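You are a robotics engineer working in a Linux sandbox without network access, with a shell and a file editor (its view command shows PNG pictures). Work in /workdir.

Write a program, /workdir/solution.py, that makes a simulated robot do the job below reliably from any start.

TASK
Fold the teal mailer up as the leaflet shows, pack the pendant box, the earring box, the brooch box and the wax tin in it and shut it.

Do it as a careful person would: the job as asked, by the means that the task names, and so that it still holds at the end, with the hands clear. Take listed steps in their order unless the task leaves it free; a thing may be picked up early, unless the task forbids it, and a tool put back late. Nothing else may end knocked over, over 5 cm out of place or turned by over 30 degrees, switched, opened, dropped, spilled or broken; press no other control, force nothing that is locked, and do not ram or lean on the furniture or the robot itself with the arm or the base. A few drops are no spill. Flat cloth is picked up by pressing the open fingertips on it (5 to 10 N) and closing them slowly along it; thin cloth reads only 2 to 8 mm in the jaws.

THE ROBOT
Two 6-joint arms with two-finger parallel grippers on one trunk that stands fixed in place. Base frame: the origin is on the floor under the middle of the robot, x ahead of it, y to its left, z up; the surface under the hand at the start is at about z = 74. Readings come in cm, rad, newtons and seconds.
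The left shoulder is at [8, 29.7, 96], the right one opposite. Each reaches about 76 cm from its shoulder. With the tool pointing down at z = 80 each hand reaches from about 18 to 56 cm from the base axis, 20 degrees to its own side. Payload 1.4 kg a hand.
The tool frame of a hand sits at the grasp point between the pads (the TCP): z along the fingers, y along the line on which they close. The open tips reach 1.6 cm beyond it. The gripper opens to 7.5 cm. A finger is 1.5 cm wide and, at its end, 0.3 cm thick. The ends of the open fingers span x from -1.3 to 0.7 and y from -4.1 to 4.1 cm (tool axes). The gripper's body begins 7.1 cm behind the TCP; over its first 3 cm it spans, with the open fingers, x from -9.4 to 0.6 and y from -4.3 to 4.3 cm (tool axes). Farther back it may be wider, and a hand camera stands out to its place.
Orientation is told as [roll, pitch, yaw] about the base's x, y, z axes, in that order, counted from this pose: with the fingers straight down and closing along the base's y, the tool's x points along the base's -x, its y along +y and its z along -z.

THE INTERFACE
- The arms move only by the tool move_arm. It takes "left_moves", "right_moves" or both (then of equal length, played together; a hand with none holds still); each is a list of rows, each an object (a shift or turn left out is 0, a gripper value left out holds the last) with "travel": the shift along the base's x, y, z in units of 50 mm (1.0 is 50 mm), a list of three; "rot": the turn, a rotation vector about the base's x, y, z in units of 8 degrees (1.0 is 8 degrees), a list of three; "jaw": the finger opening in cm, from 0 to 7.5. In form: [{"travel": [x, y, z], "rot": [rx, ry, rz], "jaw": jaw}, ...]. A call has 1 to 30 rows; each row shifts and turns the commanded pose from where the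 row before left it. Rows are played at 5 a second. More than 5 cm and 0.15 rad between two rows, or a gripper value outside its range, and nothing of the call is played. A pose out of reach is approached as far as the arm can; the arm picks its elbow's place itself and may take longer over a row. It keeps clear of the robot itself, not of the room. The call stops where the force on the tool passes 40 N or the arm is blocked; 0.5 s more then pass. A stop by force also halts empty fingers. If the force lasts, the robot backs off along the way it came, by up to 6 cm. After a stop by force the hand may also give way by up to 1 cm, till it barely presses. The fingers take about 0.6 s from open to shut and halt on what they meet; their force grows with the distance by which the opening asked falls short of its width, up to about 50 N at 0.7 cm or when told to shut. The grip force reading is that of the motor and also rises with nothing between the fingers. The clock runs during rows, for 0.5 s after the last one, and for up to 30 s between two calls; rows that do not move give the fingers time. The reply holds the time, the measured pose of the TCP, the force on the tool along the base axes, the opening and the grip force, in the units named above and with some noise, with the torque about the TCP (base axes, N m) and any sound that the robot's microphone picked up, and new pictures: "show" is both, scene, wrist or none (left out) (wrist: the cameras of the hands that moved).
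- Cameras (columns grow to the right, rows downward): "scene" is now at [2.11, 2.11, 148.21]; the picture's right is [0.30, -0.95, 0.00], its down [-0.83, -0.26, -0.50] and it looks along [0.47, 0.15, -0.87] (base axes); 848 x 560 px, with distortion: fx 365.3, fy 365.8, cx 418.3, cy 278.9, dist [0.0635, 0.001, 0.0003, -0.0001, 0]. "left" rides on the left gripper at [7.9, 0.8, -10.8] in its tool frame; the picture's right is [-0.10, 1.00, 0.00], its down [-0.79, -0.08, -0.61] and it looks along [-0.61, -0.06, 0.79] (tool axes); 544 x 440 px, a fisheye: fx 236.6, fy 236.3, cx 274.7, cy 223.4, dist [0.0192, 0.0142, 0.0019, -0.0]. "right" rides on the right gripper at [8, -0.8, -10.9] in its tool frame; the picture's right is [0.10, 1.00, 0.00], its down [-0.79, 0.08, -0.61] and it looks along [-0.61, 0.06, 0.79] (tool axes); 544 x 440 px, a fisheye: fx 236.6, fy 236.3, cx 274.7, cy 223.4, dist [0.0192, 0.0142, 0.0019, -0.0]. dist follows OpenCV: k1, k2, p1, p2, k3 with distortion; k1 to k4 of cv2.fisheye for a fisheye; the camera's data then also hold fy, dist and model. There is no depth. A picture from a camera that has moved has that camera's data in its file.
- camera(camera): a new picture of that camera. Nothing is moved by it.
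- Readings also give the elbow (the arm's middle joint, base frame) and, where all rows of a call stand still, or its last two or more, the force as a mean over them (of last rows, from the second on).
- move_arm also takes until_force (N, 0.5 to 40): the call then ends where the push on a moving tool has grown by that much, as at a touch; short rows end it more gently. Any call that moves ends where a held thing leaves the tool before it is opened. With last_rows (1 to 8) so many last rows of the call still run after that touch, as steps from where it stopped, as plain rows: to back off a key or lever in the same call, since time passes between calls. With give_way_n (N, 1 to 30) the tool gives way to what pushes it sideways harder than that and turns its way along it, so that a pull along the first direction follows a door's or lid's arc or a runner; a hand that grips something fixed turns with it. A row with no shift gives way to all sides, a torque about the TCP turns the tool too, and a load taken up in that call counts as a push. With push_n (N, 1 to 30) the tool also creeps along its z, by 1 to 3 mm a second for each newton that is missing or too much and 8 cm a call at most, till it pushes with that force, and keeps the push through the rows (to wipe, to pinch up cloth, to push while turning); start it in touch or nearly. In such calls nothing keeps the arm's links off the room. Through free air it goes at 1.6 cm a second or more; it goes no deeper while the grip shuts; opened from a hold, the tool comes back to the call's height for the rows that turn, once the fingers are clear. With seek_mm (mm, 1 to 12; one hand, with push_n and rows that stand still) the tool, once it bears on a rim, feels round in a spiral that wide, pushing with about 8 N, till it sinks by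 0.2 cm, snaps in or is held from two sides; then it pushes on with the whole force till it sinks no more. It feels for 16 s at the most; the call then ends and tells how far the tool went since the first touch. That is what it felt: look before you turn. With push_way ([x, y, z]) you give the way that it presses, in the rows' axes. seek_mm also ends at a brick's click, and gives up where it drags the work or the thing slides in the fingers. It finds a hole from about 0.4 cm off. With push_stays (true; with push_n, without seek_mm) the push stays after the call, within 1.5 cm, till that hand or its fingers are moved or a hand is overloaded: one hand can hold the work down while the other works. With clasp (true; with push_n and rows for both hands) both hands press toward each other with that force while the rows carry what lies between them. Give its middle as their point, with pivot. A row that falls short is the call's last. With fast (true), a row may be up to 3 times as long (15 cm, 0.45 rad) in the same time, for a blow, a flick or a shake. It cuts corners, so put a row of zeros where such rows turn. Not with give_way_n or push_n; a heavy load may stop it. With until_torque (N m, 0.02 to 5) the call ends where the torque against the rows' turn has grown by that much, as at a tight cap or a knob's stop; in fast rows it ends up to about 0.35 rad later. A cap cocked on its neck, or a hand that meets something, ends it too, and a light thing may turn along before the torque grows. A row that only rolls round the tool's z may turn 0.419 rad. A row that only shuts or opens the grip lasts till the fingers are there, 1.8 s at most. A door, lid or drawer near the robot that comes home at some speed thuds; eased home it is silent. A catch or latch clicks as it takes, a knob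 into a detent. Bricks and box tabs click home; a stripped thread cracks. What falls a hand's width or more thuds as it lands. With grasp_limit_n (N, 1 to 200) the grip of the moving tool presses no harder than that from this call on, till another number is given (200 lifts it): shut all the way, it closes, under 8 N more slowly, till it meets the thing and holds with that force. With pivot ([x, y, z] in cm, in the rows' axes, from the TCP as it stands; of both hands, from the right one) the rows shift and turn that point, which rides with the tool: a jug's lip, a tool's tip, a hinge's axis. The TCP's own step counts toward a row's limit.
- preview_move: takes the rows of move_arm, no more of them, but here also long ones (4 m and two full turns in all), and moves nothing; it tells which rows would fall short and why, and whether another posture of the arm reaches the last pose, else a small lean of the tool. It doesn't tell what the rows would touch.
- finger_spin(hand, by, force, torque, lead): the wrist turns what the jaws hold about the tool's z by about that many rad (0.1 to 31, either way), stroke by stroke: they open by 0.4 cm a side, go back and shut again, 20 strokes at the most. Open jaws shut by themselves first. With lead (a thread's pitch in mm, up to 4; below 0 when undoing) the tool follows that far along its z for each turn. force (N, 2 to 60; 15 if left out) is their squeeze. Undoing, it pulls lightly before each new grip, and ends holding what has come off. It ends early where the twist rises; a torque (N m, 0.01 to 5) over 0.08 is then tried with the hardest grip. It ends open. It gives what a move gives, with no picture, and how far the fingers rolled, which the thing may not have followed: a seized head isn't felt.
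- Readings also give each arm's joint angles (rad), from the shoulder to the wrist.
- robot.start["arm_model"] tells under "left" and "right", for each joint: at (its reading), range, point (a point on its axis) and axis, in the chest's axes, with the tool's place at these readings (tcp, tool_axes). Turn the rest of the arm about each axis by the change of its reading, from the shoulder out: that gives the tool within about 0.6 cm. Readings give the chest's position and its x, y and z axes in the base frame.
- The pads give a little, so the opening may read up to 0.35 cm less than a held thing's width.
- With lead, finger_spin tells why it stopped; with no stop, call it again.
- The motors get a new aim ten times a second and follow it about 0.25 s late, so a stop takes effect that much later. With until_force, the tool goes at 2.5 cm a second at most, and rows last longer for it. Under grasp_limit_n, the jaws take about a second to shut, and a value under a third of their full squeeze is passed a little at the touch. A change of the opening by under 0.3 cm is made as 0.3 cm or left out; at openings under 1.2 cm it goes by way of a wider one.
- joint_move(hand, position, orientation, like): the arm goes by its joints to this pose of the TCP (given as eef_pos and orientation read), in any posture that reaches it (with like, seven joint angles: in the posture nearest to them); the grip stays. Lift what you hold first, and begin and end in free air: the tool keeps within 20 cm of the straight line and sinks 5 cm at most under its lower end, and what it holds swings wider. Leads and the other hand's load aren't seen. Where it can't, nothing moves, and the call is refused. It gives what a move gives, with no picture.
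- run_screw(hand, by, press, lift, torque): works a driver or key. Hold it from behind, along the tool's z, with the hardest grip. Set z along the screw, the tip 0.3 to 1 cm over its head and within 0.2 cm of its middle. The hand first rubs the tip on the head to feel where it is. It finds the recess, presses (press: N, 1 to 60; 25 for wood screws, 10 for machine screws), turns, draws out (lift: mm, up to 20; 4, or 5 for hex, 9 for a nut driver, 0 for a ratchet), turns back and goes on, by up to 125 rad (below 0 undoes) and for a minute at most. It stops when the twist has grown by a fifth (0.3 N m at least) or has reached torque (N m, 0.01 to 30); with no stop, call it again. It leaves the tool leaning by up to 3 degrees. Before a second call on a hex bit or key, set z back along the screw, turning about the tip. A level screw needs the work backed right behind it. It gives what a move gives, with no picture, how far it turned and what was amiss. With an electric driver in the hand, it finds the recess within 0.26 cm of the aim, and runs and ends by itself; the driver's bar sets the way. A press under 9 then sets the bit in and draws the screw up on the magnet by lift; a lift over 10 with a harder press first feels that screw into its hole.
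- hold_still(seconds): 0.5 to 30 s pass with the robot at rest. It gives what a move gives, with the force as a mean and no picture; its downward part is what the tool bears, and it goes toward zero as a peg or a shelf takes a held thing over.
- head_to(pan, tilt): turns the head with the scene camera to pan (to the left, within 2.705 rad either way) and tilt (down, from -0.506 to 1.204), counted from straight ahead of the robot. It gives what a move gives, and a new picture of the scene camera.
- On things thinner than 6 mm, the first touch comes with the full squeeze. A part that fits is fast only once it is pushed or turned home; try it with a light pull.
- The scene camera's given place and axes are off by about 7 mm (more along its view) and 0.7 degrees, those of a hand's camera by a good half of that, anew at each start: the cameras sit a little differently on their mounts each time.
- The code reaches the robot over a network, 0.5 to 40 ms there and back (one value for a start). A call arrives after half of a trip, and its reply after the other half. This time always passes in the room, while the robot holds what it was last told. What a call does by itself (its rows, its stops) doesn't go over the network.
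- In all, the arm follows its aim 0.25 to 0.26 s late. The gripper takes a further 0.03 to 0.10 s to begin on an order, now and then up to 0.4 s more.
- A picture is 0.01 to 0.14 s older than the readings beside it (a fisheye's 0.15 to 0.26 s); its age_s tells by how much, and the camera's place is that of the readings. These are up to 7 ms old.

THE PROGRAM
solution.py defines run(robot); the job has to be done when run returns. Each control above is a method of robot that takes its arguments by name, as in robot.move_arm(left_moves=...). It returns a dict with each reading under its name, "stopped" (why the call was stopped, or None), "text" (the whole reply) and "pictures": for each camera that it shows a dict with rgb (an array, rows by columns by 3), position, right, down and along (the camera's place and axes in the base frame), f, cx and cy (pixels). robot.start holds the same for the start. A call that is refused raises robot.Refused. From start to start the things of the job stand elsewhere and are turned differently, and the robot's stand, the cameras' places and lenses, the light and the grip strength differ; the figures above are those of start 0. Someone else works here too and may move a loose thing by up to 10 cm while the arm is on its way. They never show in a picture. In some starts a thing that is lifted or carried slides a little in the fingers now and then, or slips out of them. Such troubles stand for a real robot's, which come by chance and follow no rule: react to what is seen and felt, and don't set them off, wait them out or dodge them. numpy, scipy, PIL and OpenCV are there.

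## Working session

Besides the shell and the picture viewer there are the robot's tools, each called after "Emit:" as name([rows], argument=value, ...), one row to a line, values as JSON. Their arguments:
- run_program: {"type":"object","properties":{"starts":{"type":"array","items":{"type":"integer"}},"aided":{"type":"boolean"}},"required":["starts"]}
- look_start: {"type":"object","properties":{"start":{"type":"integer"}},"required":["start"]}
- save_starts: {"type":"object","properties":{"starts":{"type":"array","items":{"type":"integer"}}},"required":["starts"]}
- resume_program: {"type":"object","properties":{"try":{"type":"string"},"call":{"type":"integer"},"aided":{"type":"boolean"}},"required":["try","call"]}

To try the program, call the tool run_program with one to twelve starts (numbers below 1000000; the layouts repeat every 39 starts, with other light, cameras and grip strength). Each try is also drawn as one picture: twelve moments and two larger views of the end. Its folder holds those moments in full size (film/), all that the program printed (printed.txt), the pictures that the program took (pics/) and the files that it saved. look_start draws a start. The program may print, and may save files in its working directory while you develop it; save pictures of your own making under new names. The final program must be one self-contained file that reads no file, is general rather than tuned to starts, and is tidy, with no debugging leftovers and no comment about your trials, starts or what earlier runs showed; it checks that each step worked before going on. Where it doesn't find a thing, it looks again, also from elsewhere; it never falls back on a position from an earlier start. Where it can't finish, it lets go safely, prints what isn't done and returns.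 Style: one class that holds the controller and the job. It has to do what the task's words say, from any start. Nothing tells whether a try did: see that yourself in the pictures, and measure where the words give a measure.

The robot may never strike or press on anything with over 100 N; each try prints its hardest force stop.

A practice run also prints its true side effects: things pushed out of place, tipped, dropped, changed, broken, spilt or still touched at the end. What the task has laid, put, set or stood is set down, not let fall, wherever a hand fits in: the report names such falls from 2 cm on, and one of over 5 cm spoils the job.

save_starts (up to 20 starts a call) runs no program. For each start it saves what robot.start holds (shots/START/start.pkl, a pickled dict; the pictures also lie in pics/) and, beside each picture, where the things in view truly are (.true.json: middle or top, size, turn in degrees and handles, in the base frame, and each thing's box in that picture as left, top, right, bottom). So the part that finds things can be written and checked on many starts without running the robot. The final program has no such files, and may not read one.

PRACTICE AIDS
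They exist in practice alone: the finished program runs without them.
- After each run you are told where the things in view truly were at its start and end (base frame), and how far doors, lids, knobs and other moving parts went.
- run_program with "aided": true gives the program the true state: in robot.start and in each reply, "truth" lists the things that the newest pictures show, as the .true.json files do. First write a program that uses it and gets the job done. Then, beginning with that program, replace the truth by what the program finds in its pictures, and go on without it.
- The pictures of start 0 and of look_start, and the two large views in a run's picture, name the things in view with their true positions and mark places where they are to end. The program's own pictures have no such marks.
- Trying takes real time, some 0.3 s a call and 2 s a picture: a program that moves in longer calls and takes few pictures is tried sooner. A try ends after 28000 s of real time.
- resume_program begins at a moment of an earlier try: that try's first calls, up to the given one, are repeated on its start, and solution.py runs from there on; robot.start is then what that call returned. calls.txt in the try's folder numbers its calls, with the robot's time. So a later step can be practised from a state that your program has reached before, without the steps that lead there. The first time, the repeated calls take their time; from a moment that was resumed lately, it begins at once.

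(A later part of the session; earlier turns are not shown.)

```bash
cd /workdir/dev; cat p1_*.py p2_*.py
```

```text
"""Folds the teal mailer up, packs the four things in it and shuts it.

Lengths are in cm and angles in degrees, joint angles in rad. The mailer's frame has its origin
on the table under the middle of the floor panel, u toward the lid and v to the left. Strokes
are written for the left hand and mirrored for the right one.
"""
import re
from collections import Counter
from contextlib import suppress
from itertools import islice, product

import cv2
import numpy as np
from scipy.optimize import least_squares
from scipy.spatial import cKDTree
from scipy.spatial.transform import Rotation

TABLE = 74.0
CARD = 0.3
SIDE = {'left': 1, 'right': -1}
OTHER = {'left': 'right', 'right': 'left'}
JOINTS = [0, 1, 3, 4, 5, 6]
DOWN = np.diag([-1.0, 1.0, -1.0])       # the tool's axes with the fingers straight down
TIP = np.array([0.2, 0.0, 1.6])         # between the fingertips, in the tool's frame
FREE = np.zeros(6)                      # a push: force, and torque about the TCP
STIFFNESS = np.array([15000, 25000, 14000, 1400, 1400, 670])     # of the joints, in N cm per rad
PLATE = np.array(list(product((10.5, 13.5, 16.5), range(-40, 41, 2), (78, 81.5, 84, 87))))      # the robot's own front

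# The mailer's left half: name -> (parent, hinge runs along, hinge's place, outline when flat).
CUT = {
    'floor': (None, None, 0, [(-5.15, 8.83), (5.15, 8.83)]),
    'front': ('floor', 'v', -5.15, [(-9.4, 0), (-9.55, 0.55), (-9.95, 0.95), (-10.5, 1.1), (-10.5, 8.5), (-5.15, 8.5)]),
    'back': ('floor', 'v', 5.15, [(5.15, 8.5), (10.47, 8.5)]),
    'lid': ('back', 'v', 10.47, [(10.47, 7.72), (20.43, 7.72)]),
    'tuck': ('lid', 'v', 20.43, [(20.43, 7.27), (23.2, 7.27), (24.1, 7.0), (24.8, 6.3), (25.1, 5.3)]),
    'front ear': ('front', 'u', 8.5, [(-10.37, 8.5), (-10.13, 10.85), (-8.7, 13.2), (-5.8, 13.2), (-5.5, 12.9), (-5.5, 8.5)]),
    'back ear': ('back', 'u', 8.5, [(5.5, 8.5), (5.5, 12.9), (5.8, 13.2), (8.7, 13.2), (10.13, 10.85), (10.37, 8.5)]),
    'outer': ('floor', 'u', 8.83, [(-5.28, 8.83), (-5.28, 14.14), (5.28, 14.14), (5.28, 8.83)]),
    'top': ('outer', 'u', 14.14, [(-4.97, 14.14), (-4.93, 14.81), (4.93, 14.81), (4.97, 14.14)]),
    'inner': ('top', 'u', 14.81, [(-4.93, 14.81), (-4.63, 19.97), (4.63, 19.97), (4.93, 14.81)]),
    'wing': ('lid', 'u', 7.72, [(10.7, 7.72), (10.75, 8.4), (11.5, 9.4), (12.3, 10.3), (13.1, 11.05), (14.1, 11.7),
                                (15.2, 12.13), (18.3, 12.13), (19.85, 7.72)]),
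}

THINGS = {'pendant box': (5.6, 4.0, 1.8), 'earring box': (4.0, 3.6, 1.8), 'brooch box': (4.8, 3.6, 1.8), 'wax tin': (3.8, 3.8, 1.7)}
WOOD = np.array([135, 108, 64])         # pictures are balanced to give the table this colour
HUES = {'pendant box': [(-0.055, 0.09, -0.87), (-0.12, 0.16, -1.1)], 'earring box': [(0.135, -0.01, -0.08)],
        'brooch box': [(0.02, -0.04, 0.2)], 'wax tin': [(0.255, -0.06, -0.37)]}     # of the lid, and of the foot if that differs
# Where the things go, in their order: u, v, the hand's pitch, and how far before the thing's middle the fingertips are.
SLOTS = {'pendant box': (2.45, 2.7, 43, 0.6), 'earring box': (2.45, -3.5, 43, 0.6),
         'brooch box': (-1.8, 3.0, 27, 0.1), 'wax tin': (-1.8, -3.3, 27, 0.1)}
BENCH = np.array([42.0, 0.0, 0.0])      # the place where both hands reach all round the mailer


class Trouble(Exception):
    """A step did not work and cannot be mended."""


def spin(vector):
    """The rotation matrix of a rotation vector in rad."""
    angle = np.linalg.norm(vector)
    if angle < 1e-12:
        return np.eye(3)
    x, y, z = np.asarray(vector) / angle
    k = np.array([[0, -z, y], [z, 0, -x], [-y, x, 0]])
    return np.eye(3) + np.sin(angle) * k + (1 - np.cos(angle)) * k @ k


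def rx(a):
    return spin([np.radians(a), 0, 0])


def ry(a):
    return spin([0, np.radians(a), 0])


def rz(a):
    return spin([0, 0, np.radians(a)])


def cos(a):
    return np.cos(np.radians(a))


def sin(a):
    return np.sin(np.radians(a))


def wrap(a):
    return (a + 180) % 360 - 180


def turn_between(start, end):
    return Rotation.from_matrix(end @ start.T).as_rotvec()


def upright(matrix):
    """The rotation nearest to a matrix of rounded figures."""
    u, _, vt = np.linalg.svd(matrix)
    return u @ vt


def lean(out=0, ahead=0, turn=0):
    """The left hand's axes: turned about its fingers, then with the wrist toward the robot, then outward."""
    return rx(-out) @ ry(-ahead) @ rz(turn) @ DOWN


def lowest(axes, y=0):
    """The lowest point of a fingertip in the tool's frame, for the left hand with these axes."""
    return TIP - np.array([0.5, 0.15, 0]) * np.clip(10 * axes[2], -1, 1) + [0, y, 0]


def make_panels():
    """All panels: name -> (parent, point on the hinge, axis that folds it up, anticlockwise outline)."""
    panels = {}
    for name, (parent, along, place, half) in CUT.items():
        half = np.array(half, float)
        if along == 'u':
            shapes = {f'{hand} {name}': (parent if parent in panels else f'{hand} {parent}', [0, s * place, CARD / 2],
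                                         [s, 0, 0], half * [1, s]) for hand, s in SIDE.items()}
        else:
            whole = np.vstack([half, (half[half[:, 1] > 0] * [1, -1])[::-1]])
            shapes = {name: (parent, [place, 0, CARD / 2], [0, -np.sign(place), 0], whole)}
        for key, (parent, point, axis, outline) in shapes.items():
            if cv2.contourArea(outline.astype(np.float32), oriented=True) < 0:
                outline = outline[::-1]
            panels[key] = (parent, np.array(point, float), np.array(axis, float), outline)
    return panels


def make_edges():
    """Short pieces of the card's cut edges and creases: panel, middle when flat, half run, outward normal, whether cut."""
    panels, points, runs = [], [], []
    for number, (_, _, _, outline) in enumerate(PANELS.values()):
        for a, b in zip(outline, np.roll(outline, -1, 0)):
            count = max(1, int(np.linalg.norm(b - a) / 0.5))
            for k in range(count):
                panels.append(number)
                points.append([*(a + (b - a) * (k + 0.5) / count), 0])
                runs.append([*((b - a) / count / 2), 0])
    normals = np.cross(runs, [0, 0, 1]) / np.linalg.norm(runs, axis=1)[:, None]
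    return np.array(panels), np.array(points), np.array(runs), normals, panel_at(points + 0.5 * normals) < 0


def make_plan():
    """The flat card as a map with a pixel for each mm, which holds the panels' numbers."""
    plan = np.full((600, 600), -1, np.int16)
    for number, (_, _, _, outline) in enumerate(PANELS.values()):
        cv2.fillPoly(plan, [np.round(10 * outline + 300).astype(np.int32)], number)
    return plan


def panel_at(points):
    u, v = np.moveaxis(np.clip(10 * points[..., :2] + 300.5, 0, 599).astype(int), -1, 0)
    return PLAN[v, u]


PANELS = make_panels()
CREASES = list(PANELS)[1:]
PLAN = make_plan()
EDGE_PANEL, EDGE_POINT, EDGE_RUN, EDGE_NORMAL, EDGE_CUT = make_edges()


def fold(angles):
    """Every panel's rotation and shift from its flat place, for the given crease angles."""
    poses = {None: (np.eye(3), np.zeros(3))}
    for name, (parent, point, axis, _) in PANELS.items():
        rot, shift = poses[parent]
        turn = spin(axis * np.radians(angles.get(name, 0)))
        poses[name] = (rot @ turn, shift + rot @ (point - turn @ point))
    return poses


def frame(place):
    """Rotation and origin of a frame on the table, given as x, y and turn."""
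    return rz(place[2]), np.array([place[0], place[1], TABLE])


def project(picture, points, eye=None):
    """Pixels of points in the base frame, seen from eye (place and axes) or from the picture's own."""
    place, axes = eye or picture['eye']
    local = (np.asarray(points, float) - place) @ axes
    x, y, z = local[..., 0], local[..., 1], local[..., 2]
    k = picture['dist']
    if picture['model'] == 'fisheye':
        r = np.hypot(x, y)
        t = np.arctan2(r, z)
        scale = t * (1 + t**2 * (k[0] + t**2 * (k[1] + t**2 * (k[2] + t**2 * k[3])))) / np.maximum(r, 1e-9)
        a, b = x * scale, y * scale
    else:
        x, y = x / z, y / z
        r2 = x * x + y * y
        scale = 1 + r2 * (k[0] + r2 * (k[1] + r2 * k[4]))
        a = x * scale + 2 * k[2] * x * y + k[3] * (r2 + 2 * x * x)
        b = y * scale + k[2] * (r2 + 2 * y * y) + 2 * k[3] * x * y
    return np.stack([picture['cx'] + picture['f'] * a, picture['cy'] + picture['fy'] * b], -1)


def sample(image, pixels):
    pixels = pixels.astype(np.float32)
    return cv2.remap(image, pixels[..., 0], pixels[..., 1], cv2.INTER_LINEAR)


def hues(colours, blur):
    """Redness, blueness and brightness of balanced colours."""
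    r, g, b = cv2.split(cv2.GaussianBlur(colours, (0, 0), blur))
    total = r + g + b + 25
    return (r - g) / total, (b - g) / total, np.log(total / np.float32(WOOD.sum() + 25))


def grid(xs, ys, height=0.0):
    """Points that high over the table, a row for each x."""
    return np.stack(np.meshgrid(xs, ys, [TABLE + height], indexing='ij'), -1)[:, :, 0]


def window(pixels, picture, margin):
    """The rows and columns of a picture round some pixels."""
    size = picture['rgb'].shape[1::-1]
    low = np.clip(pixels.reshape(-1, 2).min(0) - margin, 0, np.subtract(size, 4)).astype(int)
    high = np.clip(pixels.reshape(-1, 2).max(0) + margin, low + 4, size).astype(int)
    return slice(low[1], high[1]), slice(low[0], high[0])


def paint(part, shapes, streaks=()):
    """Paints shapes into a part of a picture and dark streaks over them, as softly as a camera sees them."""
    rows, columns = part
    size = (columns.stop - columns.start, rows.stop - rows.start)
    canvas = np.zeros((3 * size[1], 3 * size[0]), np.uint8)
    for outlines, value in [(shape[None], 255) for shape in shapes] + [(streaks, 0)] * (len(streaks) > 0):
        cv2.fillPoly(canvas, ((outlines - [columns.start, rows.start]) * 48 + 16.5).astype(np.int32), value, shift=4)
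    return cv2.GaussianBlur(cv2.resize(canvas, size, interpolation=cv2.INTER_AREA) / np.float32(255), (0, 0), 1.0)


def refine(misfit, x, steps, scales=(3, 2, 1, 1)):
    """Least squares for a misfit that is rough on a fine scale. Gives the best figures and their cost."""
    miss = misfit(x)
    for scale in scales:
        slopes = np.stack([misfit(x + step) - misfit(x - step) for step in np.diag(scale * steps / 2)], 1)
        shift = np.clip(np.linalg.lstsq(slopes, -miss, rcond=None)[0], -5, 5) * scale * steps
        x, miss = min([(x, miss)] + [(x + k * shift, misfit(x + k * shift)) for k in (0.4, 1, 2)],
                      key=lambda trial: trial[1] @ trial[1])
    return x, miss @ miss


def outline(name, spot, height):
    """The corners of a thing at a spot (x, y and turn), that high over the table."""
    length, width, _ = THINGS[name]
    corners = ([(0.47 * cos(a), 0.47 * sin(a), 0) for a in range(0, 360, 20)] if length == width
               else [(0.5, 0.5, 0), (-0.5, 0.5, 0), (-0.5, -0.5, 0), (0.5, -0.5, 0)])
    rot, origin = frame(spot)
    return (np.array(corners) * [length, width, 0]) @ rot.T + origin + [0, 0, height]


def lay_out(angles, place):
    """The rotations and shifts that take the flat panels to where they are in the base frame."""
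    rot, origin = frame(place)
    rots, shifts = zip(*list(fold(angles).values())[1:])
    return rot @ np.array(rots), np.array(shifts) @ rot.T + origin


def card_points(angles, place):
    """The points along all the card's edges in the base frame."""
    rots, shifts = lay_out(angles, place)
    return np.einsum('nij,nj->ni', rots[EDGE_PANEL], EDGE_POINT + [0, 0, CARD / 2]) + shifts[EDGE_PANEL]


def draw_card(picture, part, rots, shifts, offset=0):
    """The mailer as it would look in a part of a picture: its faces are teal, its cut edges are not."""
    rot, shift = rots[EDGE_PANEL], shifts[EDGE_PANEL]
    corners = np.stack([EDGE_POINT + k * EDGE_RUN + [0, 0, z] for k, z in ((-1, 0), (1, 0), (1, CARD), (-1, CARD))], 1)
    corners = corners @ rot.transpose(0, 2, 1) + shift[:, None]
    pixels = project(picture, corners) + offset
    faces = [pixels[EDGE_PANEL == number, k] for number in range(len(PANELS)) for k in (0, 3)]
    eye, middle, normal = picture['eye'][0], corners.mean(1), np.einsum('nij,nj->ni', rot, EDGE_NORMAL)
    shown = EDGE_CUT & (((eye - middle) * normal).sum(1) > 0)
    start, end = ((points - shifts[:, None]) @ rots - [0, 0, CARD / 2] for points in ((middle + 0.1 * normal)[shown], eye))
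    through = start[..., 2:] / (start[..., 2:] - end[..., 2:])
    shown[shown] = ~((through[..., 0] > 0) & (through[..., 0] < 1)
                     & (panel_at(start + through * (end - start)) == np.arange(len(PANELS))[:, None])).any(0)
    return paint(part, faces, pixels[shown])


def grazes(pose, points, margin):
    """Whether a hand in this pose comes that near to any of the points."""
    x, y, z = ((points - pose[0]) @ pose[1]).T
    depth = TIP[2] - z
    wide = np.where(depth > 7, 4.5, (pose[2] or 0) / 2 + 0.25 + 0.25 * depth)
    hand = ((depth > -margin) & (depth < 26) & (x < 0.7 + margin) & (np.abs(y) < wide + margin)
            & (-x < np.minimum(0.3 + 1.2 * depth, 9.5) + margin))
    camera = np.linalg.norm([x - 8, y, z + 11], axis=0) < 2.5 + margin
    return (hand | camera | (np.linalg.norm([x + 4.4, y, z + 20], axis=0) < 8.5 + margin)).any()


class Job:
    def __init__(self, robot):
        self.robot = robot
        self.reading = robot.start
        self.arm = {hand: self.arm_model(hand) for hand in SIDE}
        self.flaws = {hand: np.zeros(15) for hand in SIDE}      # joint zeros, shoulder shift, camera mount
        self.scene_flaws = np.zeros(6)
        self.aim, self.joints, self.push = {}, {}, {}
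        for hand in SIDE:
            self.take_aim(hand)
        self.adrift = set()                                     # the hands whose aim is not well known since a stop
        self.mover = 'left'                                     # the hand that moved last
        self.gripping = dict.fromkeys(SIDE, False)
        self.clicks = 0                                         # how many have been heard
        self.tries = Counter()                                  # step -> how often it was begun
        self.round = 0                                          # how often the present step was tried before
        self.place = None                                       # the mailer's x, y and turn
        self.angles = dict.fromkeys(CREASES, 0.0)
        self.things = {}                                        # name -> x, y and turn
        self.stowed = {}                                        # the same, of those that have been set down in the mailer
        self.load = None                                        # the hand that carries a thing, and where it took it
        self.doubted = []                                       # spots just pushed at, or where a close look missed a thing
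        self.boxed = self.packed = False                        # all four walls stand; all the things are in
        self.prised = None                                      # the side whose wing has been bent up
        self.pressed = set()                                    # the sides whose tab has been pressed home
        self.table = None                                       # its near edge, right end and left end
        self.leaflet = np.zeros((0, 3))                         # points along its foot
        self.offsets = np.zeros(4)                              # of the parked hands' pictures, in pixels
        self.backdrop = {}                                      # camera -> where it sees teal that is not the mailer

    # ---- the arms ----

    def arm_model(self, hand):
        start = self.robot.start
        model = start['arm_model'][hand]
        chest, axes = np.array(start['chest position']), np.array(start['chest axes']).T
        axis = np.array(model['axis'])[JOINTS] @ axes.T
        return {'at': np.array(model['at'])[JOINTS], 'range': np.array(model['range'])[JOINTS],
                'point': np.array(model['point'])[JOINTS] @ axes.T + chest,
                'axis': axis / np.linalg.norm(axis, axis=1)[:, None],
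                'tcp': axes @ model['tcp'] + chest, 'tool': upright(axes @ np.array(model['tool_axes']).T)}

    def forward(self, hand, q):
        """The TCP, the tool's axes and each joint's point and axis at these joint angles."""
        arm = self.arm[hand]
        rot, shift, points, axes = np.eye(3), np.zeros(3), [], []
        for point, axis, angle in zip(arm['point'], arm['axis'], q - arm['at']):
            points.append(rot @ point + shift)
            axes.append(rot @ axis)
            turn = spin(axis * angle)
            rot, shift = rot @ turn, shift + rot @ (point - turn @ point)
        return rot @ arm['tcp'] + shift, rot @ arm['tool'], np.array(points), np.array(axes)

    def inverse(self, hand, tcp, rot, seed=None):
        """The joint readings that truly give this pose, and how far they stay from the joints' ends."""
        arm, flaws = self.arm[hand], self.flaws[hand]
        zeros, tcp = np.radians(flaws[:6]), tcp - flaws[6:9]
        if seed is None:
            away = tcp - arm['point'][0]
            q = np.array([np.arctan2(away[1], away[0]) * arm['axis'][0][2], 0.9, 1.5, 0.6, 1.57, 0])
            x = self.forward(hand, q)[1].T @ rot[:, 0]
            q[5] = np.arctan2(x[1], x[0]) * np.sign(arm['axis'][5] @ arm['tool'][:, 2])
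        else:
            q = seed + zeros
        for _ in range(40):
            at, axes_at, points, axes = self.forward(hand, q)
            miss = np.r_[tcp - at, 20 * turn_between(axes_at, rot)]
            if np.linalg.norm(miss) < 0.005:
                break
            jacobian = np.vstack([np.cross(axes, at - points).T, 20 * axes.T])
            step = np.linalg.solve(jacobian.T @ jacobian + 0.3 * np.eye(6), jacobian.T @ miss)
            q = q + step * min(1, 0.5 / np.abs(step).max())
        q = q - zeros
        spare = min((q - arm['range'][:, 0]).min(), (arm['range'][:, 1] - q).min())
        return q, spare if np.linalg.norm(miss) < 0.05 else -1.0

    def read_joints(self, hand):
        return np.array(self.reading[f'{hand}_joint angles'])[JOINTS]

    def read_pose(self, hand):
        rot = Rotation.from_euler('xyz', self.reading[f'{hand}_orientation']).as_matrix() @ DOWN
        return np.array(self.reading[f'{hand}_eef_pos'], float), rot

    def true_pose(self, hand, q, flaws=None):
        flaws = self.flaws[hand] if flaws is None else flaws
        tcp, rot, _, _ = self.forward(hand, q + np.radians(flaws[:6]))
        return tcp + flaws[6:9], rot

    def take_aim(self, hand):
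        """After a stop, the arm is aimed at where it stands."""
        self.aim[hand], self.joints[hand], self.push[hand] = self.read_pose(hand), self.read_joints(hand), FREE

    def hand_pose(self, hand):
        """The TCP and the tool's axes as they truly are now."""
        q = self.read_joints(hand)
        tcp, rot = self.true_pose(hand, q)
        return tcp + self.read_pose(hand)[0] - self.forward(hand, q)[0], rot

    def play(self, paths, **options):
        """Plays lists of (joint angles, jaw, push), one for each hand that moves.

        The joints are springs, so a push is made by aiming them beyond their angles by its torque.
        """
        length = max(len(path) for path in paths.values())
        self.mover = next(iter(paths))
        if 'grasp_limit_n' in options:
            self.gripping[self.mover] = options['grasp_limit_n'] < 200
        for first in range(0, length, 30):
            moves, before = {}, (dict(self.aim), dict(self.joints), dict(self.push))
            for hand, path in paths.items():
                rows = moves[f'{hand}_moves'] = []
                for k in range(first, min(first + 30, length)):
                    q, jaw, push = path[min(k, len(path) - 1)]
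                    tcp, rot, points, axes = self.forward(hand, q)
                    torques = np.cross(axes, tcp - points) @ push[:3] + axes @ push[3:]
                    tcp, rot = self.forward(hand, q + torques / STIFFNESS)[:2]
                    rows.append({'travel': ((tcp - self.aim[hand][0]) / 5).tolist(),
                                 'rot': (np.degrees(turn_between(self.aim[hand][1], rot)) / 8).tolist()})
                    if jaw is not None:
                        rows[-1]['jaw'] = float(jaw)
                    self.aim[hand], self.joints[hand], self.push[hand] = (tcp, rot), q, push
            try:
                self.reading = self.robot.move_arm(**moves, **options)
            except self.robot.Refused as refusal:
                self.aim, self.joints, self.push = before
                raise Trouble(f'a move was refused ({refusal})') from None
            self.clicks += 'heard: click' in self.reading['text']
            stopped = self.reading['stopped']
            if stopped or 'out of reach' in self.reading['text']:
                self.adrift.update(SIDE if stopped else paths)
            if stopped and 'left the tool' in stopped and self.load:
                self.load = None
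            elif stopped and 'left the tool' in stopped:
                # Only card has slid between the fingers: press again, and go on from that row.
                first += int(re.search(r'row (\d+)', stopped)[1])
                for hand in SIDE:
                    path = paths.get(hand, [(self.joints[hand], None, self.push[hand])])
                    q, jaw, push = path[min(first, len(path)) - 1]
                    paths[hand] = [(q, jaw, k * push) for k in (0, 0.25, 0.5, 0.75, 1)] + path[first:]
                    self.aim[hand] = self.read_pose(hand)
                return self.play(paths)
            if stopped or 'out of reach' in self.reading['text']:
                for hand in SIDE if stopped else paths:
                    self.take_aim(hand)
                raise Trouble(f'a move was cut short ({stopped or "out of reach"})')

    def line(self, hand, poses, step, start=None):
        """A path along straight lines through poses (TCP, axes, jaw, push), step cm a row."""
        q, _, push = start or (self.joints[hand], None, self.push[hand])
        tcp, rot = self.true_pose(hand, q)
        path = []
        for goal, axes, jaw, force in poses:
            turn = turn_between(rot, axes)
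            begin, end = tcp + rot @ TIP, goal + axes @ TIP
            count = int(max(1, np.ceil(np.linalg.norm(end - begin) / step - 0.01),
                            np.ceil(np.linalg.norm(turn) / 0.12 + np.linalg.norm((force - push)[:3]) / 4)))
            for k in np.arange(1, count + 1) / count:
                now = spin(turn * k) @ rot
                q, spare = self.inverse(hand, begin + (end - begin) * k - now @ TIP, now, q)
                if spare < 0:
                    raise Trouble(f'the {hand} hand cannot reach {np.round(end)}')
                path.append((q, jaw, push + (force - push) * k))
            tcp, rot, push = goal, axes, force
        return path

    def swing(self, hand, start, goal, height, jaw):
        """A path by the joints from one set of angles to another, with the fingertips kept that far over the table."""
        fine = [self.forward(hand, start + (goal - start) * k)[:2] for k in np.linspace(0, 1, 11)]
        count = 1 + int(10 * max(max(np.linalg.norm(b[0] - a[0]) / 3.5, np.linalg.norm(turn_between(a[1], b[1])) / 0.135)
                                 for a, b in zip(fine, fine[1:])))
        path = []
        for k in np.arange(1, count + 1) / count:
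            q = start + (goal - start) * k
            tcp, rot = self.true_pose(hand, q)
            sag = TABLE + height - (tcp + rot @ TIP)[2]
            if sag > 0.3:
                raised, spare = self.inverse(hand, tcp + [0, 0, sag], rot, q)
                q = raised if spare > 0 else q
            path.append((q, jaw, FREE))
        return path

    def to_base(self, hand, point, axes, jaw=None, force=(0, 0, 0), finger=TIP, place=None):
        """The pose that puts a point of the hand at a point of the mailer's frame, mirrored for the right hand."""
        mirror = np.diag([1.0, SIDE[hand], 1.0])
        rot, origin = frame(self.place if place is None else place)
        axes = rot @ mirror @ axes @ mirror
        arm, force = axes @ mirror @ finger, rot @ mirror @ force
        return origin + rot @ mirror @ point - arm, axes, jaw, np.r_[force, np.cross(arm, force)]

    def where(self, hand, finger=TIP):
        """Where a point of the hand is in the mailer's frame, mirrored for the right hand."""
        mirror = np.diag([1.0, SIDE[hand], 1.0])
        rot, origin = frame(self.place)
        tcp, axes = self.hand_pose(hand)
        return mirror @ rot.T @ (tcp + axes @ mirror @ finger - origin)

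    def follow(self, hand, poses, step=1.0, **options):
        self.play({hand: self.line(hand, poses, step)}, **options)

    def stroke(self, hand, stops, step=1.0, finger=TIP, **options):
        """Moves through stops (point, axes, and if need be jaw and force) of the mailer's frame."""
        self.follow(hand, [self.to_base(hand, *stop, finger=finger) for stop in stops], step, **options)

    def above(self, hand, tcp, rot, height):
        """The pose over this one with the fingertips that high, drawn toward the shoulder as far as its reach asks."""
        up = max(0, TABLE + height - (tcp + rot @ TIP)[2])
        home = (self.arm[hand]['point'][0] - tcp) * [1, 1, 0]
        for back in (0, 1, 2, 3.5, 5, 7, 10):
            over = tcp + [0, 0, up] + back * home / np.linalg.norm(home)
            q, spare = self.inverse(hand, over, rot)
            if spare > 0.02:
                return (over, rot, None, FREE), q
        raise Trouble(f'the {hand} hand cannot reach over {np.round(tcp)}')

    def travel(self, hand, pose, height=8.0):
        """Eases off, goes up to a free height, over to a pose and down to it."""
        here = self.true_pose(hand, self.joints[hand])
        eased = [(*here, None, FREE)] if self.push[hand].any() else []
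        path = self.line(hand, eased + [self.above(hand, *here, height)[0]], 2.5)
        path += self.swing(hand, path[-1][0], self.above(hand, *pose[:2], height)[1], height, pose[2])
        path += self.line(hand, [pose], 2.0, path[-1])
        self.play({hand: path})

    def reach(self, hand, point, axes, jaw=0, height=8.0, finger=TIP):
        self.travel(hand, self.to_base(hand, point, axes, jaw, finger=finger), height)

    def bear(self, hand, pressing, force):
        """Touches down gently and presses until the arm reads that force. Gives the push that does it."""
        push = force / 3
        self.follow(hand, [pressing(k * push) for k in (0, 0.3, 0.6, 0.6, 1)], 0.3)
        push += np.clip((force - self.reading[f'{hand}_force'][2]) / 1.3, -push, 0.6 * force)
        self.follow(hand, [pressing(push)])
        return push

    def hold_down(self, hand, u, v, axes, force, height=4.0):
        """Pins the card to the table with the shut fingertips."""
        finger = lowest(axes)
        self.reach(hand, [u, v, 1.2], axes, 0, height, finger)
        self.bear(hand, lambda push: self.to_base(hand, [u, v, CARD + 0.05], axes, 0, [0, 0, -push], finger), force)

    def let_go(self, hand, jaw):
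        """Opens the jaws where they are, at least that far, and eases off."""
        jaw = np.clip(self.reading[f'{hand}_finger_gap'] + 0.8, jaw, 7.5)
        for _ in range(3):
            with suppress(Trouble):                         # a wrist that is bent by its load may be told that it falls short
                return self.play({hand: [(self.joints[hand], jaw, k * self.push[hand]) for k in (1, 0.7, 0.3, 0)]}, grasp_limit_n=200)
        raise Trouble(f'the {hand} hand cannot let go')

    def park(self, hand):
        """Takes a hand out of the way, to its own side."""
        tcp = np.array([28, 34 * SIDE[hand], TABLE + 21])
        if self.gripping[hand]:
            self.let_go(hand, 3 if self.boxed else 7.5)     # a wall that springs open would wedge itself in narrow jaws
        if np.linalg.norm(self.true_pose(hand, self.joints[hand])[0] - tcp) > 0.1:
            self.travel(hand, (tcp, DOWN, 0, FREE), 12)
        if hand in self.adrift:                             # in free air, a hand stands where it is aimed
            self.aim[hand] = self.read_pose(hand)
            self.adrift.remove(hand)

    def make_way(self, hand):
        """Leans a hand away from the other one."""
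        tcp, rot = self.true_pose(hand, self.joints[hand])
        leaned = rx(-15 * SIDE[hand]) @ rot
        self.follow(hand, [(tcp + (rot - leaned) @ TIP + [0, 0, 0.5], leaned, None, FREE)])

    def wait(self, seconds):
        self.reading = self.robot.hold_still(seconds=seconds)
```

```bash
cd /workdir/dev; cat p3_*.py p4_*.py
```

```text
    # ---- the cameras ----

    def eye(self, picture, flaws):
        """Where a picture was truly taken from, given the flaws of its camera and arm."""
        place, axes = picture['told']
        if picture['camera'] == 'scene':
            return place + axes @ flaws[:3], axes @ spin(np.radians(flaws[3:]))
        told_tcp, told_rot = picture['tool']
        tcp, rot = self.true_pose(picture['camera'], picture['joints'], flaws)
        return (tcp + rot @ (told_rot.T @ (place - told_tcp) + flaws[9:12]),
                rot @ spin(np.radians(flaws[12:])) @ told_rot.T @ axes)

    def snap(self, camera='scene'):
        """A new picture, with its viewpoint and with maps of how much each pixel looks like card and like wood."""
        picture = dict(self.robot.camera(camera=camera)['pictures'][camera], camera=camera)
        picture['told'] = (np.array(picture['position']),
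                           upright(np.stack([picture['right'], picture['down'], picture['along']], 1)))
        if camera != 'scene':
            picture['joints'] = self.read_joints(camera)
            picture['tool'] = self.forward(camera, picture['joints'])[:2]
        picture['eye'] = self.eye(picture, self.scene_flaws if camera == 'scene' else self.flaws[camera])
        return self.colour_maps(picture)

    @staticmethod
    def colour_maps(picture):
        sharp = picture['rgb'].astype(np.float32)
        r, g, b = cv2.split(cv2.GaussianBlur(sharp, (0, 0), 0.8))
        total = r + g + b + 25
        picture['teal'], picture['wood'] = ((g + b) / 2 - r) / total, (r - b) / total
        wood = picture['wood'] > 0.1
        ratio = np.median((g + b)[wood] / (r[wood] + 0.1)) if wood.any() else 1.3
        picture['card'] = sharp[..., 1] + sharp[..., 2] - ratio * sharp[..., 0]
        pixels = project(picture, grid(np.arange(36, 58, 0.5), np.arange(-38, 38, 0.5)))
        wood = np.vstack([sample(sharp, pixels)[sample(picture['wood'], pixels) > 0.08], [WOOD]])
        picture['balanced'] = sharp * (WOOD / np.median(wood, 0)).astype(np.float32)
        return picture

    @staticmethod
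    def find_edges(picture, points, outward, reach, eye=None):
        """Looks for the step from card to table near each point. Gives its pixel, its normal and whether it is there."""
        pixels = project(picture, points, eye)
        normals = project(picture, points + 0.05 * outward, eye) - pixels
        along = project(picture, points + 0.05 * np.cross([0, 0, 1], outward), eye) - pixels
        across = np.stack([along[:, 1], -along[:, 0]], 1) / np.linalg.norm(along, axis=1)[:, None]
        normals = across * np.sign((across * normals).sum(1))[:, None]
        offsets = np.arange(-reach - 4, reach + 4.01, 0.5)
        ray = pixels[:, None] + normals[:, None] * offsets[None, :, None]
        card, teal, wood = (sample(picture[key], ray) for key in ('card', 'teal', 'wood'))
        k = np.arange(8, len(offsets) - 8)
        level = (card[:, k - 5] + card[:, k - 6] + card[:, k - 7]) / 6
        step = ((teal[:, k - 5] > 0.13) & (teal[:, k - 8] > 0.13) & (teal[:, k + 5] < 0.1) & (wood[:, k + 8] > 0.06)
                & (card[:, k] >= level) & (card[:, k + 1] < level))
        found = np.where(step, offsets[k] + 0.5 * (card[:, k] - level) / np.maximum(card[:, k] - card[:, k + 1], 1e-6), 1e3)
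        found = found[np.arange(len(points)), np.abs(found).argmin(1)]
        return pixels + normals * found[:, None], normals, found < 1e2

    def fit_flat(self, picture, place, free_eye=False, reaches=(12, 6, 3, 2)):
        """Fits the flat mailer's outline, by its place or by the viewpoint. Gives the place and the edges seen."""
        flat, outward = EDGE_POINT[EDGE_CUT] + [0, 0, CARD], EDGE_NORMAL[EDGE_CUT]

        def pose(x):
            eye = (picture['eye'][0] + x[:3], spin(x[3:] / 20) @ picture['eye'][1]) if free_eye else picture['eye']
            return frame(place if free_eye else place + x * [1, 1, 3]), eye

        def misfit(x):
            (rot, origin), eye = pose(x)
            miss = ((project(picture, flat[seen] @ rot.T + origin, eye) - pixels[seen]) * normals[seen]).sum(1)
            return np.r_[miss, (x - guess) * 0.05 * reach]

        guess = np.zeros(6 if free_eye else 3)
        for reach in reaches:
            (rot, origin), eye = pose(guess)
            pixels, normals, seen = self.find_edges(picture, flat @ rot.T + origin, outward @ rot.T, reach, eye)
            fit = least_squares(misfit, guess, loss='cauchy', f_scale=max(0.4, reach / 4), max_nfev=15)
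            guess = fit.x
        seen[seen] = np.abs(fit.fun[:-len(guess)]) < 1.2
        return place if free_eye else place + guess * [1, 1, 3], (flat[seen], pixels[seen], normals[seen])

    def find_flat(self, picture):
        """The flat mailer's place, wherever it lies, or None."""
        points = grid(np.arange(-15, 110, 0.5), np.arange(-70, 70, 0.5)).transpose(1, 0, 2)
        pixels = project(picture, points)
        view = (sample(picture['teal'], pixels) > 0.13) * 1.0 - (sample(picture['wood'], pixels) > 0.08)
        matches = []
        for turn in range(-180, 180, 5):
            shape = np.zeros((113, 113), np.uint8)
            for _, _, _, outline in PANELS.values():
                cv2.fillPoly(shape, [np.round(outline @ rz(turn)[:2, :2].T * 2 + 56).astype(np.int32)], 1)
            pattern = 2.0 * shape - cv2.dilate(shape, np.ones((7, 7), np.uint8))
            score = cv2.matchTemplate(view.astype(np.float32), pattern.astype(np.float32), cv2.TM_CCORR)
            _, best, _, (i, j) = cv2.minMaxLoc(score)
            matches.append((best / np.abs(pattern).sum(), *points[j + 56, i + 56, :2], turn))
        score, *place = max(matches)
        place, edges = self.fit_flat(picture, np.array(place))
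        return place if score > 0.5 and len(edges[0]) > 60 else None

    @staticmethod
    def find_fingertips(pictures):
        """The pixel where the shut fingers end: they are the one thing that is dark in every picture."""
        light = cv2.GaussianBlur(np.max([p['rgb'].max(2) for p in pictures], 0).astype(np.float32), (0, 0), 0.6)
        tcp, rot = pictures[0]['tool']
        column, row = project(pictures[0], tcp + rot @ [0.7, 0, 1.6], pictures[0]['told']).astype(int)
        patch = cv2.resize(light[row - 30:row + 40, column - 30:column + 30], None, fx=4, fy=4)
        rows, columns = np.nonzero(patch < (np.percentile(patch, 3) + np.percentile(patch, 30)) / 2)
        end = rows < rows.min() + 12
        return np.array([column - 30 + (columns[end].mean() + 0.5) / 4 - 0.5, row - 30 + rows.min() / 4 - 0.5])

    def viewpoints(self, hand):
        """Poses in which the hand's camera has the mailer before it, with the hand turned in different ways."""
        rot, origin = frame(self.place)
        middle = origin + rot @ [4, 0, 0]
        poses = []
        for out, ahead, turn, height in ((0, 0, 20, 12), (0, 35, 0, 7), (45, 20, 0, 7), (35, 0, -40, 12),
                                         (40, 0, -90, 8), (10, 30, -80, 8), (-10, 10, -40, 7)):
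            options = []
            for x in range(31, 50, 3):
                for y in range(-12, 28, 3):
                    tcp, axes = self.to_base(hand, [x, y, height], lean(out, ahead, turn), place=(0, 0, 0))[:2]
                    camera, along = tcp + axes @ [8, 0, -11], axes @ [-0.45, 0, 0.89]
                    seen = camera + along * (camera[2] - TABLE) / max(-along[2], 0.4)
                    options.append((np.linalg.norm(seen - middle), tcp, axes))
            for _, tcp, axes in sorted(options, key=lambda option: option[0]):
                if self.inverse(hand, tcp, axes)[1] > 0.12:
                    poses.append((tcp, axes, 0, FREE))
                    break
        return poses

    def calibrate(self):
        """Finds the mailer, and from its outline in all cameras the flaws of the arms and cameras."""
        scene = self.snap()
        self.place = self.find_flat(scene)
        if self.place is None:
            return False
        views, tips = [], {}
        for hand in SIDE:
            pictures = []
            for pose in self.viewpoints(hand):
                self.travel(hand, pose, 7)
                self.wait(0.5)
                pictures.append(self.snap(hand))
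            self.park(hand)
            tips[hand] = pictures[0], self.find_fingertips(pictures)
            views += [(p, self.fit_flat(p, self.place, True, (30, 20, 10, 5, 3, 2))[1]) for p in pictures]
        again = self.find_flat(self.snap())
        views = [(p, edges) for p, edges in views if len(edges[0]) > 90]
        if again is None or np.abs(again - self.place).max() > 0.4 or any(
                sum(p['camera'] == hand for p, _ in views) < 4 for hand in SIDE):
            return False
        views.append((scene, self.fit_flat(scene, self.place, True)[1]))
        self.adjust(views, tips)
        return True

    def adjust(self, views, tips):
        arm_spread = [1.5, 1.5, 1.5, 2, 2, 4, 0.25, 0.25, 0.2, 0.5, 0.4, 0.6, 0.4, 0.4, 0.4]
        spread = np.r_[5, 5, 5, 0.7, 0.7, 1.2, 0.7, 0.7, 0.7, arm_spread, arm_spread]

        def split(x):
            x = x * spread
            return self.place + x[:3], {'scene': x[3:9], 'left': x[9:24], 'right': x[24:]}

        def misfit(x):
            place, flaws = split(x)
            rot, origin = frame(place)
            misses = [x]
            for picture, (points, pixels, normals) in views:
                eye = self.eye(picture, flaws[picture['camera']])
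                weight = 2.0 if picture['camera'] == 'scene' else 0.25
                misses.append(weight * ((project(picture, points @ rot.T + origin, eye) - pixels) * normals).sum(1))
            for hand, (picture, pixel) in tips.items():
                tcp, axes = self.true_pose(hand, picture['joints'], flaws[hand])
                misses.append(project(picture, tcp + axes @ [0.6, 0, 1.5], self.eye(picture, flaws[hand])) - pixel)
            return np.concatenate(misses)

        fit = least_squares(misfit, np.zeros(len(spread)), loss='soft_l1', f_scale=2, max_nfev=25)
        self.place, self.flaws = split(fit.x)
        self.scene_flaws = self.flaws.pop('scene')


    # ---- looking ----

    def survey(self, picture):
        """Finds the table's near edge and its ends, and the foot of whatever stands behind the flat mailer."""
        xs, ys = np.arange(15, 100, 0.5), np.arange(-60, 60, 0.5)
        points = grid(xs, ys)
        redness, blueness, light = hues(sample(picture['balanced'], project(picture, points)), 0.5)
        wood = (blueness < -0.075) & (redness > 0) & (light > -1.2)
        rows = np.array([np.median(row[seen]) if seen.sum() > 30 else -9 for row, seen in zip(light, wood)])
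        near = xs[(xs < 40) & (rows < np.median(rows[(xs > 38) & (xs < 52)]) - 0.25)].max(initial=xs[0])
        grey = np.percentile(blueness[(xs > near + 2) & (xs < 85)], 20, axis=0) > -0.11
        self.table = (near, ys[grey & (ys < -32)].max(initial=ys[0]), ys[grey & (ys > 32)].min(initial=ys[-1]))
        card = cKDTree(card_points(self.angles, self.place)).query(points)[0]
        blocked = ~wood & (card > 1) & (xs > near + 5)[:, None]
        bulk = cv2.morphologyEx(blocked.astype(np.uint8), cv2.MORPH_OPEN, np.ones((21, 15)))
        blocked = cv2.morphologyEx(blocked * cv2.dilate(bulk, np.ones((11, 11))), cv2.MORPH_OPEN, np.ones((3, 3)))
        blocked[-1] = 1
        self.leaflet = points[blocked.argmax(0) - 2, np.arange(len(ys))][np.abs(ys) < 38][::2]

    def beyond(self, y):
        """The x up to which the table is free."""
        return np.interp(y, self.leaflet[:, 1], self.leaflet[:, 0])

    def find_thing(self, picture, name, near, within):
        """A thing's spot, at most that far from a place, or None."""
        height = THINGS[name][2]
        span = np.arange(-within - 7, within + 7, 0.4)
        points = grid(span + near[0], span + near[1], height)
        seen = np.dstack(hues(sample(picture['balanced'], project(picture, points)), 1.5))
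        seen[..., :2] *= np.exp(0.6 * np.maximum(seen[..., 2:], -0.6))      # the cameras show bright colours paler
        like = np.max([np.exp(-0.5 * (((seen - hue) / [0.055, 0.04, 0.45])**2).sum(2)) for hue in HUES[name]], 0)
        score = cv2.blur(like, (5, 5)) - 1.5 * cv2.blur(like, (33, 33))
        x, y = points[..., 0], points[..., 1]
        far = np.minimum(self.beyond(y - 1), self.beyond(y + 1))
        if picture['camera'] != 'scene' and within > 10:
            far = self.leaflet[:, 0].min() - 4
        score[(x < self.table[0]) | (x > far - 1) | (y < self.table[1]) | (y > self.table[2])] = 0
        score[np.hypot(x - near[0], y - near[1]) > within] = 0
        if score.max() < (0.25 if within > 10 else 0.12):
            return None
        x, y, _ = points.reshape(-1, 3)[score.argmax()]
        floor = CARD if self.inside([x, y]) else 0
        part = window(project(picture, grid([x - 3.6, x + 3.6], [y - 3.6, y + 3.6], 1)), picture, 2)
        seen = cv2.GaussianBlur(picture['balanced'][part], (0, 0), 0.6).reshape(-1, 3) @ [[1, 0, 0.2], [-1, -1, 0.2], [0, 1, 0.2]]
        teal = np.clip(picture['teal'][part] / 0.3, 0, 1)
        rot, origin = frame(self.place)
        front = np.array([(-5, 8.5, 0), (-5, 8.5, 5.5), (-5, -8.5, 5.5), (-5, -8.5, 0)]) @ rot.T + origin
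        shown = 1 - paint(part, [project(picture, front)] if floor else [])

        def misfit(spot, lid=1):
            top, foot = (project(picture, outline(name, spot, floor + z)) for z in (height, 0))
            whole = shown * paint(part, [cv2.convexHull(np.vstack([top, foot]).astype(np.float32))[:, 0]])
            regions = np.stack([lid * shown * paint(part, [top]), whole, (1 - whole) * teal, 1 + 0 * teal], -1).reshape(-1, 4)
            return (regions @ np.linalg.lstsq(regions, seen, rcond=None)[0] - seen).ravel()

        steps = np.array([0.15, 0.15, 4])
        fits = [refine(lambda spot: misfit(spot, 0), np.array([x, y, turn]), steps, (3, 2, 1)) for turn in range(0, 180, 30)]
        return refine(misfit, min(fits, key=lambda fit: fit[1])[0], steps, (1, 1))[0]

    def inside(self, spot):
        """Whether a spot lies over the mailer's floor."""
        rot, origin = frame(self.place)
        return (np.abs(([*spot[:2], TABLE] - origin) @ rot)[:2] < [5, 8]).all()

    def evidence(self, picture):
        """The part of a picture round the mailer, how much of each pixel there is teal, and whether it can be trusted."""
        redness, blueness, light = hues(picture['balanced'], 0.6)
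        teal = np.clip((0.06 - redness) / 0.34, 0, 1)
        teal = 2 * teal / (1 + teal)        # the card is half as bright as the table, and so shows less in a mixed pixel
        lines = cv2.morphologyEx(redness, cv2.MORPH_TOPHAT, np.ones((5, 5)))
        lines = np.clip((lines - 1.5 * np.median(np.r_[lines[teal > 0.9], 0])) / 0.25, 0, 0.7)
        teal = np.minimum(teal, 1 - lines)
        card, anchor = card_points(self.angles, self.place), project(picture, [self.leaflet[:, 0].min(), 0, TABLE + 5])
        if picture['camera'] not in self.backdrop:
            whole = tuple(slice(0, size) for size in teal.shape)
            drawn = draw_card(picture, whole, *lay_out(self.angles, self.place))
            other = (cv2.blur(teal, (3, 3)) > 0.55) & (cv2.dilate(drawn, np.ones((17, 17))) < 0.1)
            self.backdrop[picture['camera']] = cv2.dilate(other.astype(np.uint8), np.ones((9, 9))), anchor
        other, was = self.backdrop[picture['camera']]
        strange = (redness > -0.17) & ((light < -0.75) | (redness > 0.2) | (blueness > 0.03))
        strange = cv2.dilate(cv2.morphologyEx(strange.astype(np.uint8), cv2.MORPH_OPEN, np.ones((6, 6))), np.ones((7, 7)))
        if self.boxed:
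            rot, origin = frame(self.place)
            contents = project(picture, np.array(list(product((-4.5, 4.8), (-7, 7), (0, 2.3)))) @ rot.T + origin)
            cv2.fillConvexPoly(strange, cv2.convexHull(contents.astype(np.int32)), 1)
        part = window(project(picture, np.vstack([card, card_points({}, self.place)])), picture, 45)
        return part, teal[part], (strange + np.roll(other, np.round(anchor - was).astype(int), (1, 0)) == 0)[part]

    def fit_card(self, pictures):
        """Fits the mailer's place, the offsets of the hands' pictures and the creases' angles. Tells whether they match."""
        views = [(picture, *self.evidence(picture)) for picture in pictures]
        loose = ('lid', 'tuck', 'left wing', 'right wing') if self.boxed else CREASES
        expected = np.r_[self.place, self.offsets, [self.angles[name] for name in loose]]
        spread = np.r_[9, 9, 30, np.full(4, 3), np.full(len(loose), 30)]
        steps = np.r_[0.12, 0.12, 0.4, np.full(4, 0.5), [0.7 if name in ('back', 'lid') else 2.5 for name in loose]]

        def angles(x):
            return self.angles | dict(zip(loose, np.maximum(x[7:], 0)))

        def misfit(x):
            panels = lay_out(angles(x), x[:3])
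            misses = [(draw_card(picture, part, *panels, offset) - teal)[trusted]
                      for (picture, part, teal, trusted), offset in zip(views, (0, x[3:5], x[5:7]))]
            return np.concatenate(misses + [3 * np.tanh((x - expected) / spread)])

        def scan(x, k, values):
            return min((np.r_[x[:k], value, x[k + 1:]] for value in (x[k], *values)), key=lambda trial: (misfit(trial)**2).sum())

        x = expected
        for _ in range(3):
            before = x
            for size, k in product((60, 20), range(3)):
                x = scan(x, k, x[k] + size * steps[k] * np.array([-1, -0.5, 0.5, 1]))
            x[:7] = refine(lambda head: misfit(np.r_[head, x[7:]]), x[:7], steps[:7], (8, 4, 2))[0]
            for k in range(7, len(x)):
                x = scan(x, k, range(0, 100, 6))
            x, cost = refine(misfit, x, steps, (3, 1.5, 1))
            if (np.abs(x - before) < 4 * steps).all():
                break
        mismatch = cost / sum((teal * trusted).sum() for _, _, teal, trusted in views)
        self.place = x[:3]
        if mismatch < 0.15:
            self.offsets, self.angles = x[3:7], angles(x)
        return mismatch < 0.15

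    def look(self):
        """Looks at the mailer and the things with all cameras. The hands are parked."""
        for _ in range(4):
            self.wait(0.5)
            pictures = [self.snap(camera) for camera in ('scene', *SIDE)]
            if self.fit_card(pictures):
                break
        else:
            raise Trouble('the mailer cannot be made out')
        if not self.packed:
            self.things = {}
            for picture in pictures:
                self.notice(picture)
            self.things = self.stowed | self.things         # in the mailer, one thing may hide another

    def notice(self, picture):
        """Looks for the things that are still missing: a hand's camera is trusted only for the table right before it."""
        place, axes = picture['eye']
        middle = place + axes[:, 2] * (TABLE - place[2]) / min(axes[2, 2], -0.5)
        for name in THINGS.keys() - self.things.keys():
            if (spot := self.find_thing(picture, name, middle, 70 if picture['camera'] == 'scene' else 22)) is not None:
                self.things[name] = spot

    def search(self):
        """Looks for missing things from other places over the table."""
        for hand, (x, y, turn) in product(SIDE, ((28, 16, 0), (46, 28, -35), (36, 36, 50))):
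            if len(self.things) < len(THINGS):
                self.travel(hand, self.to_base(hand, [x, y, 22], rz(turn) @ lean(0, 15), 7.5, place=(0, 0, 0)), 22)
                self.wait(0.5)
                self.notice(self.snap(hand))
                self.notice(self.snap())
                self.park(hand)
```

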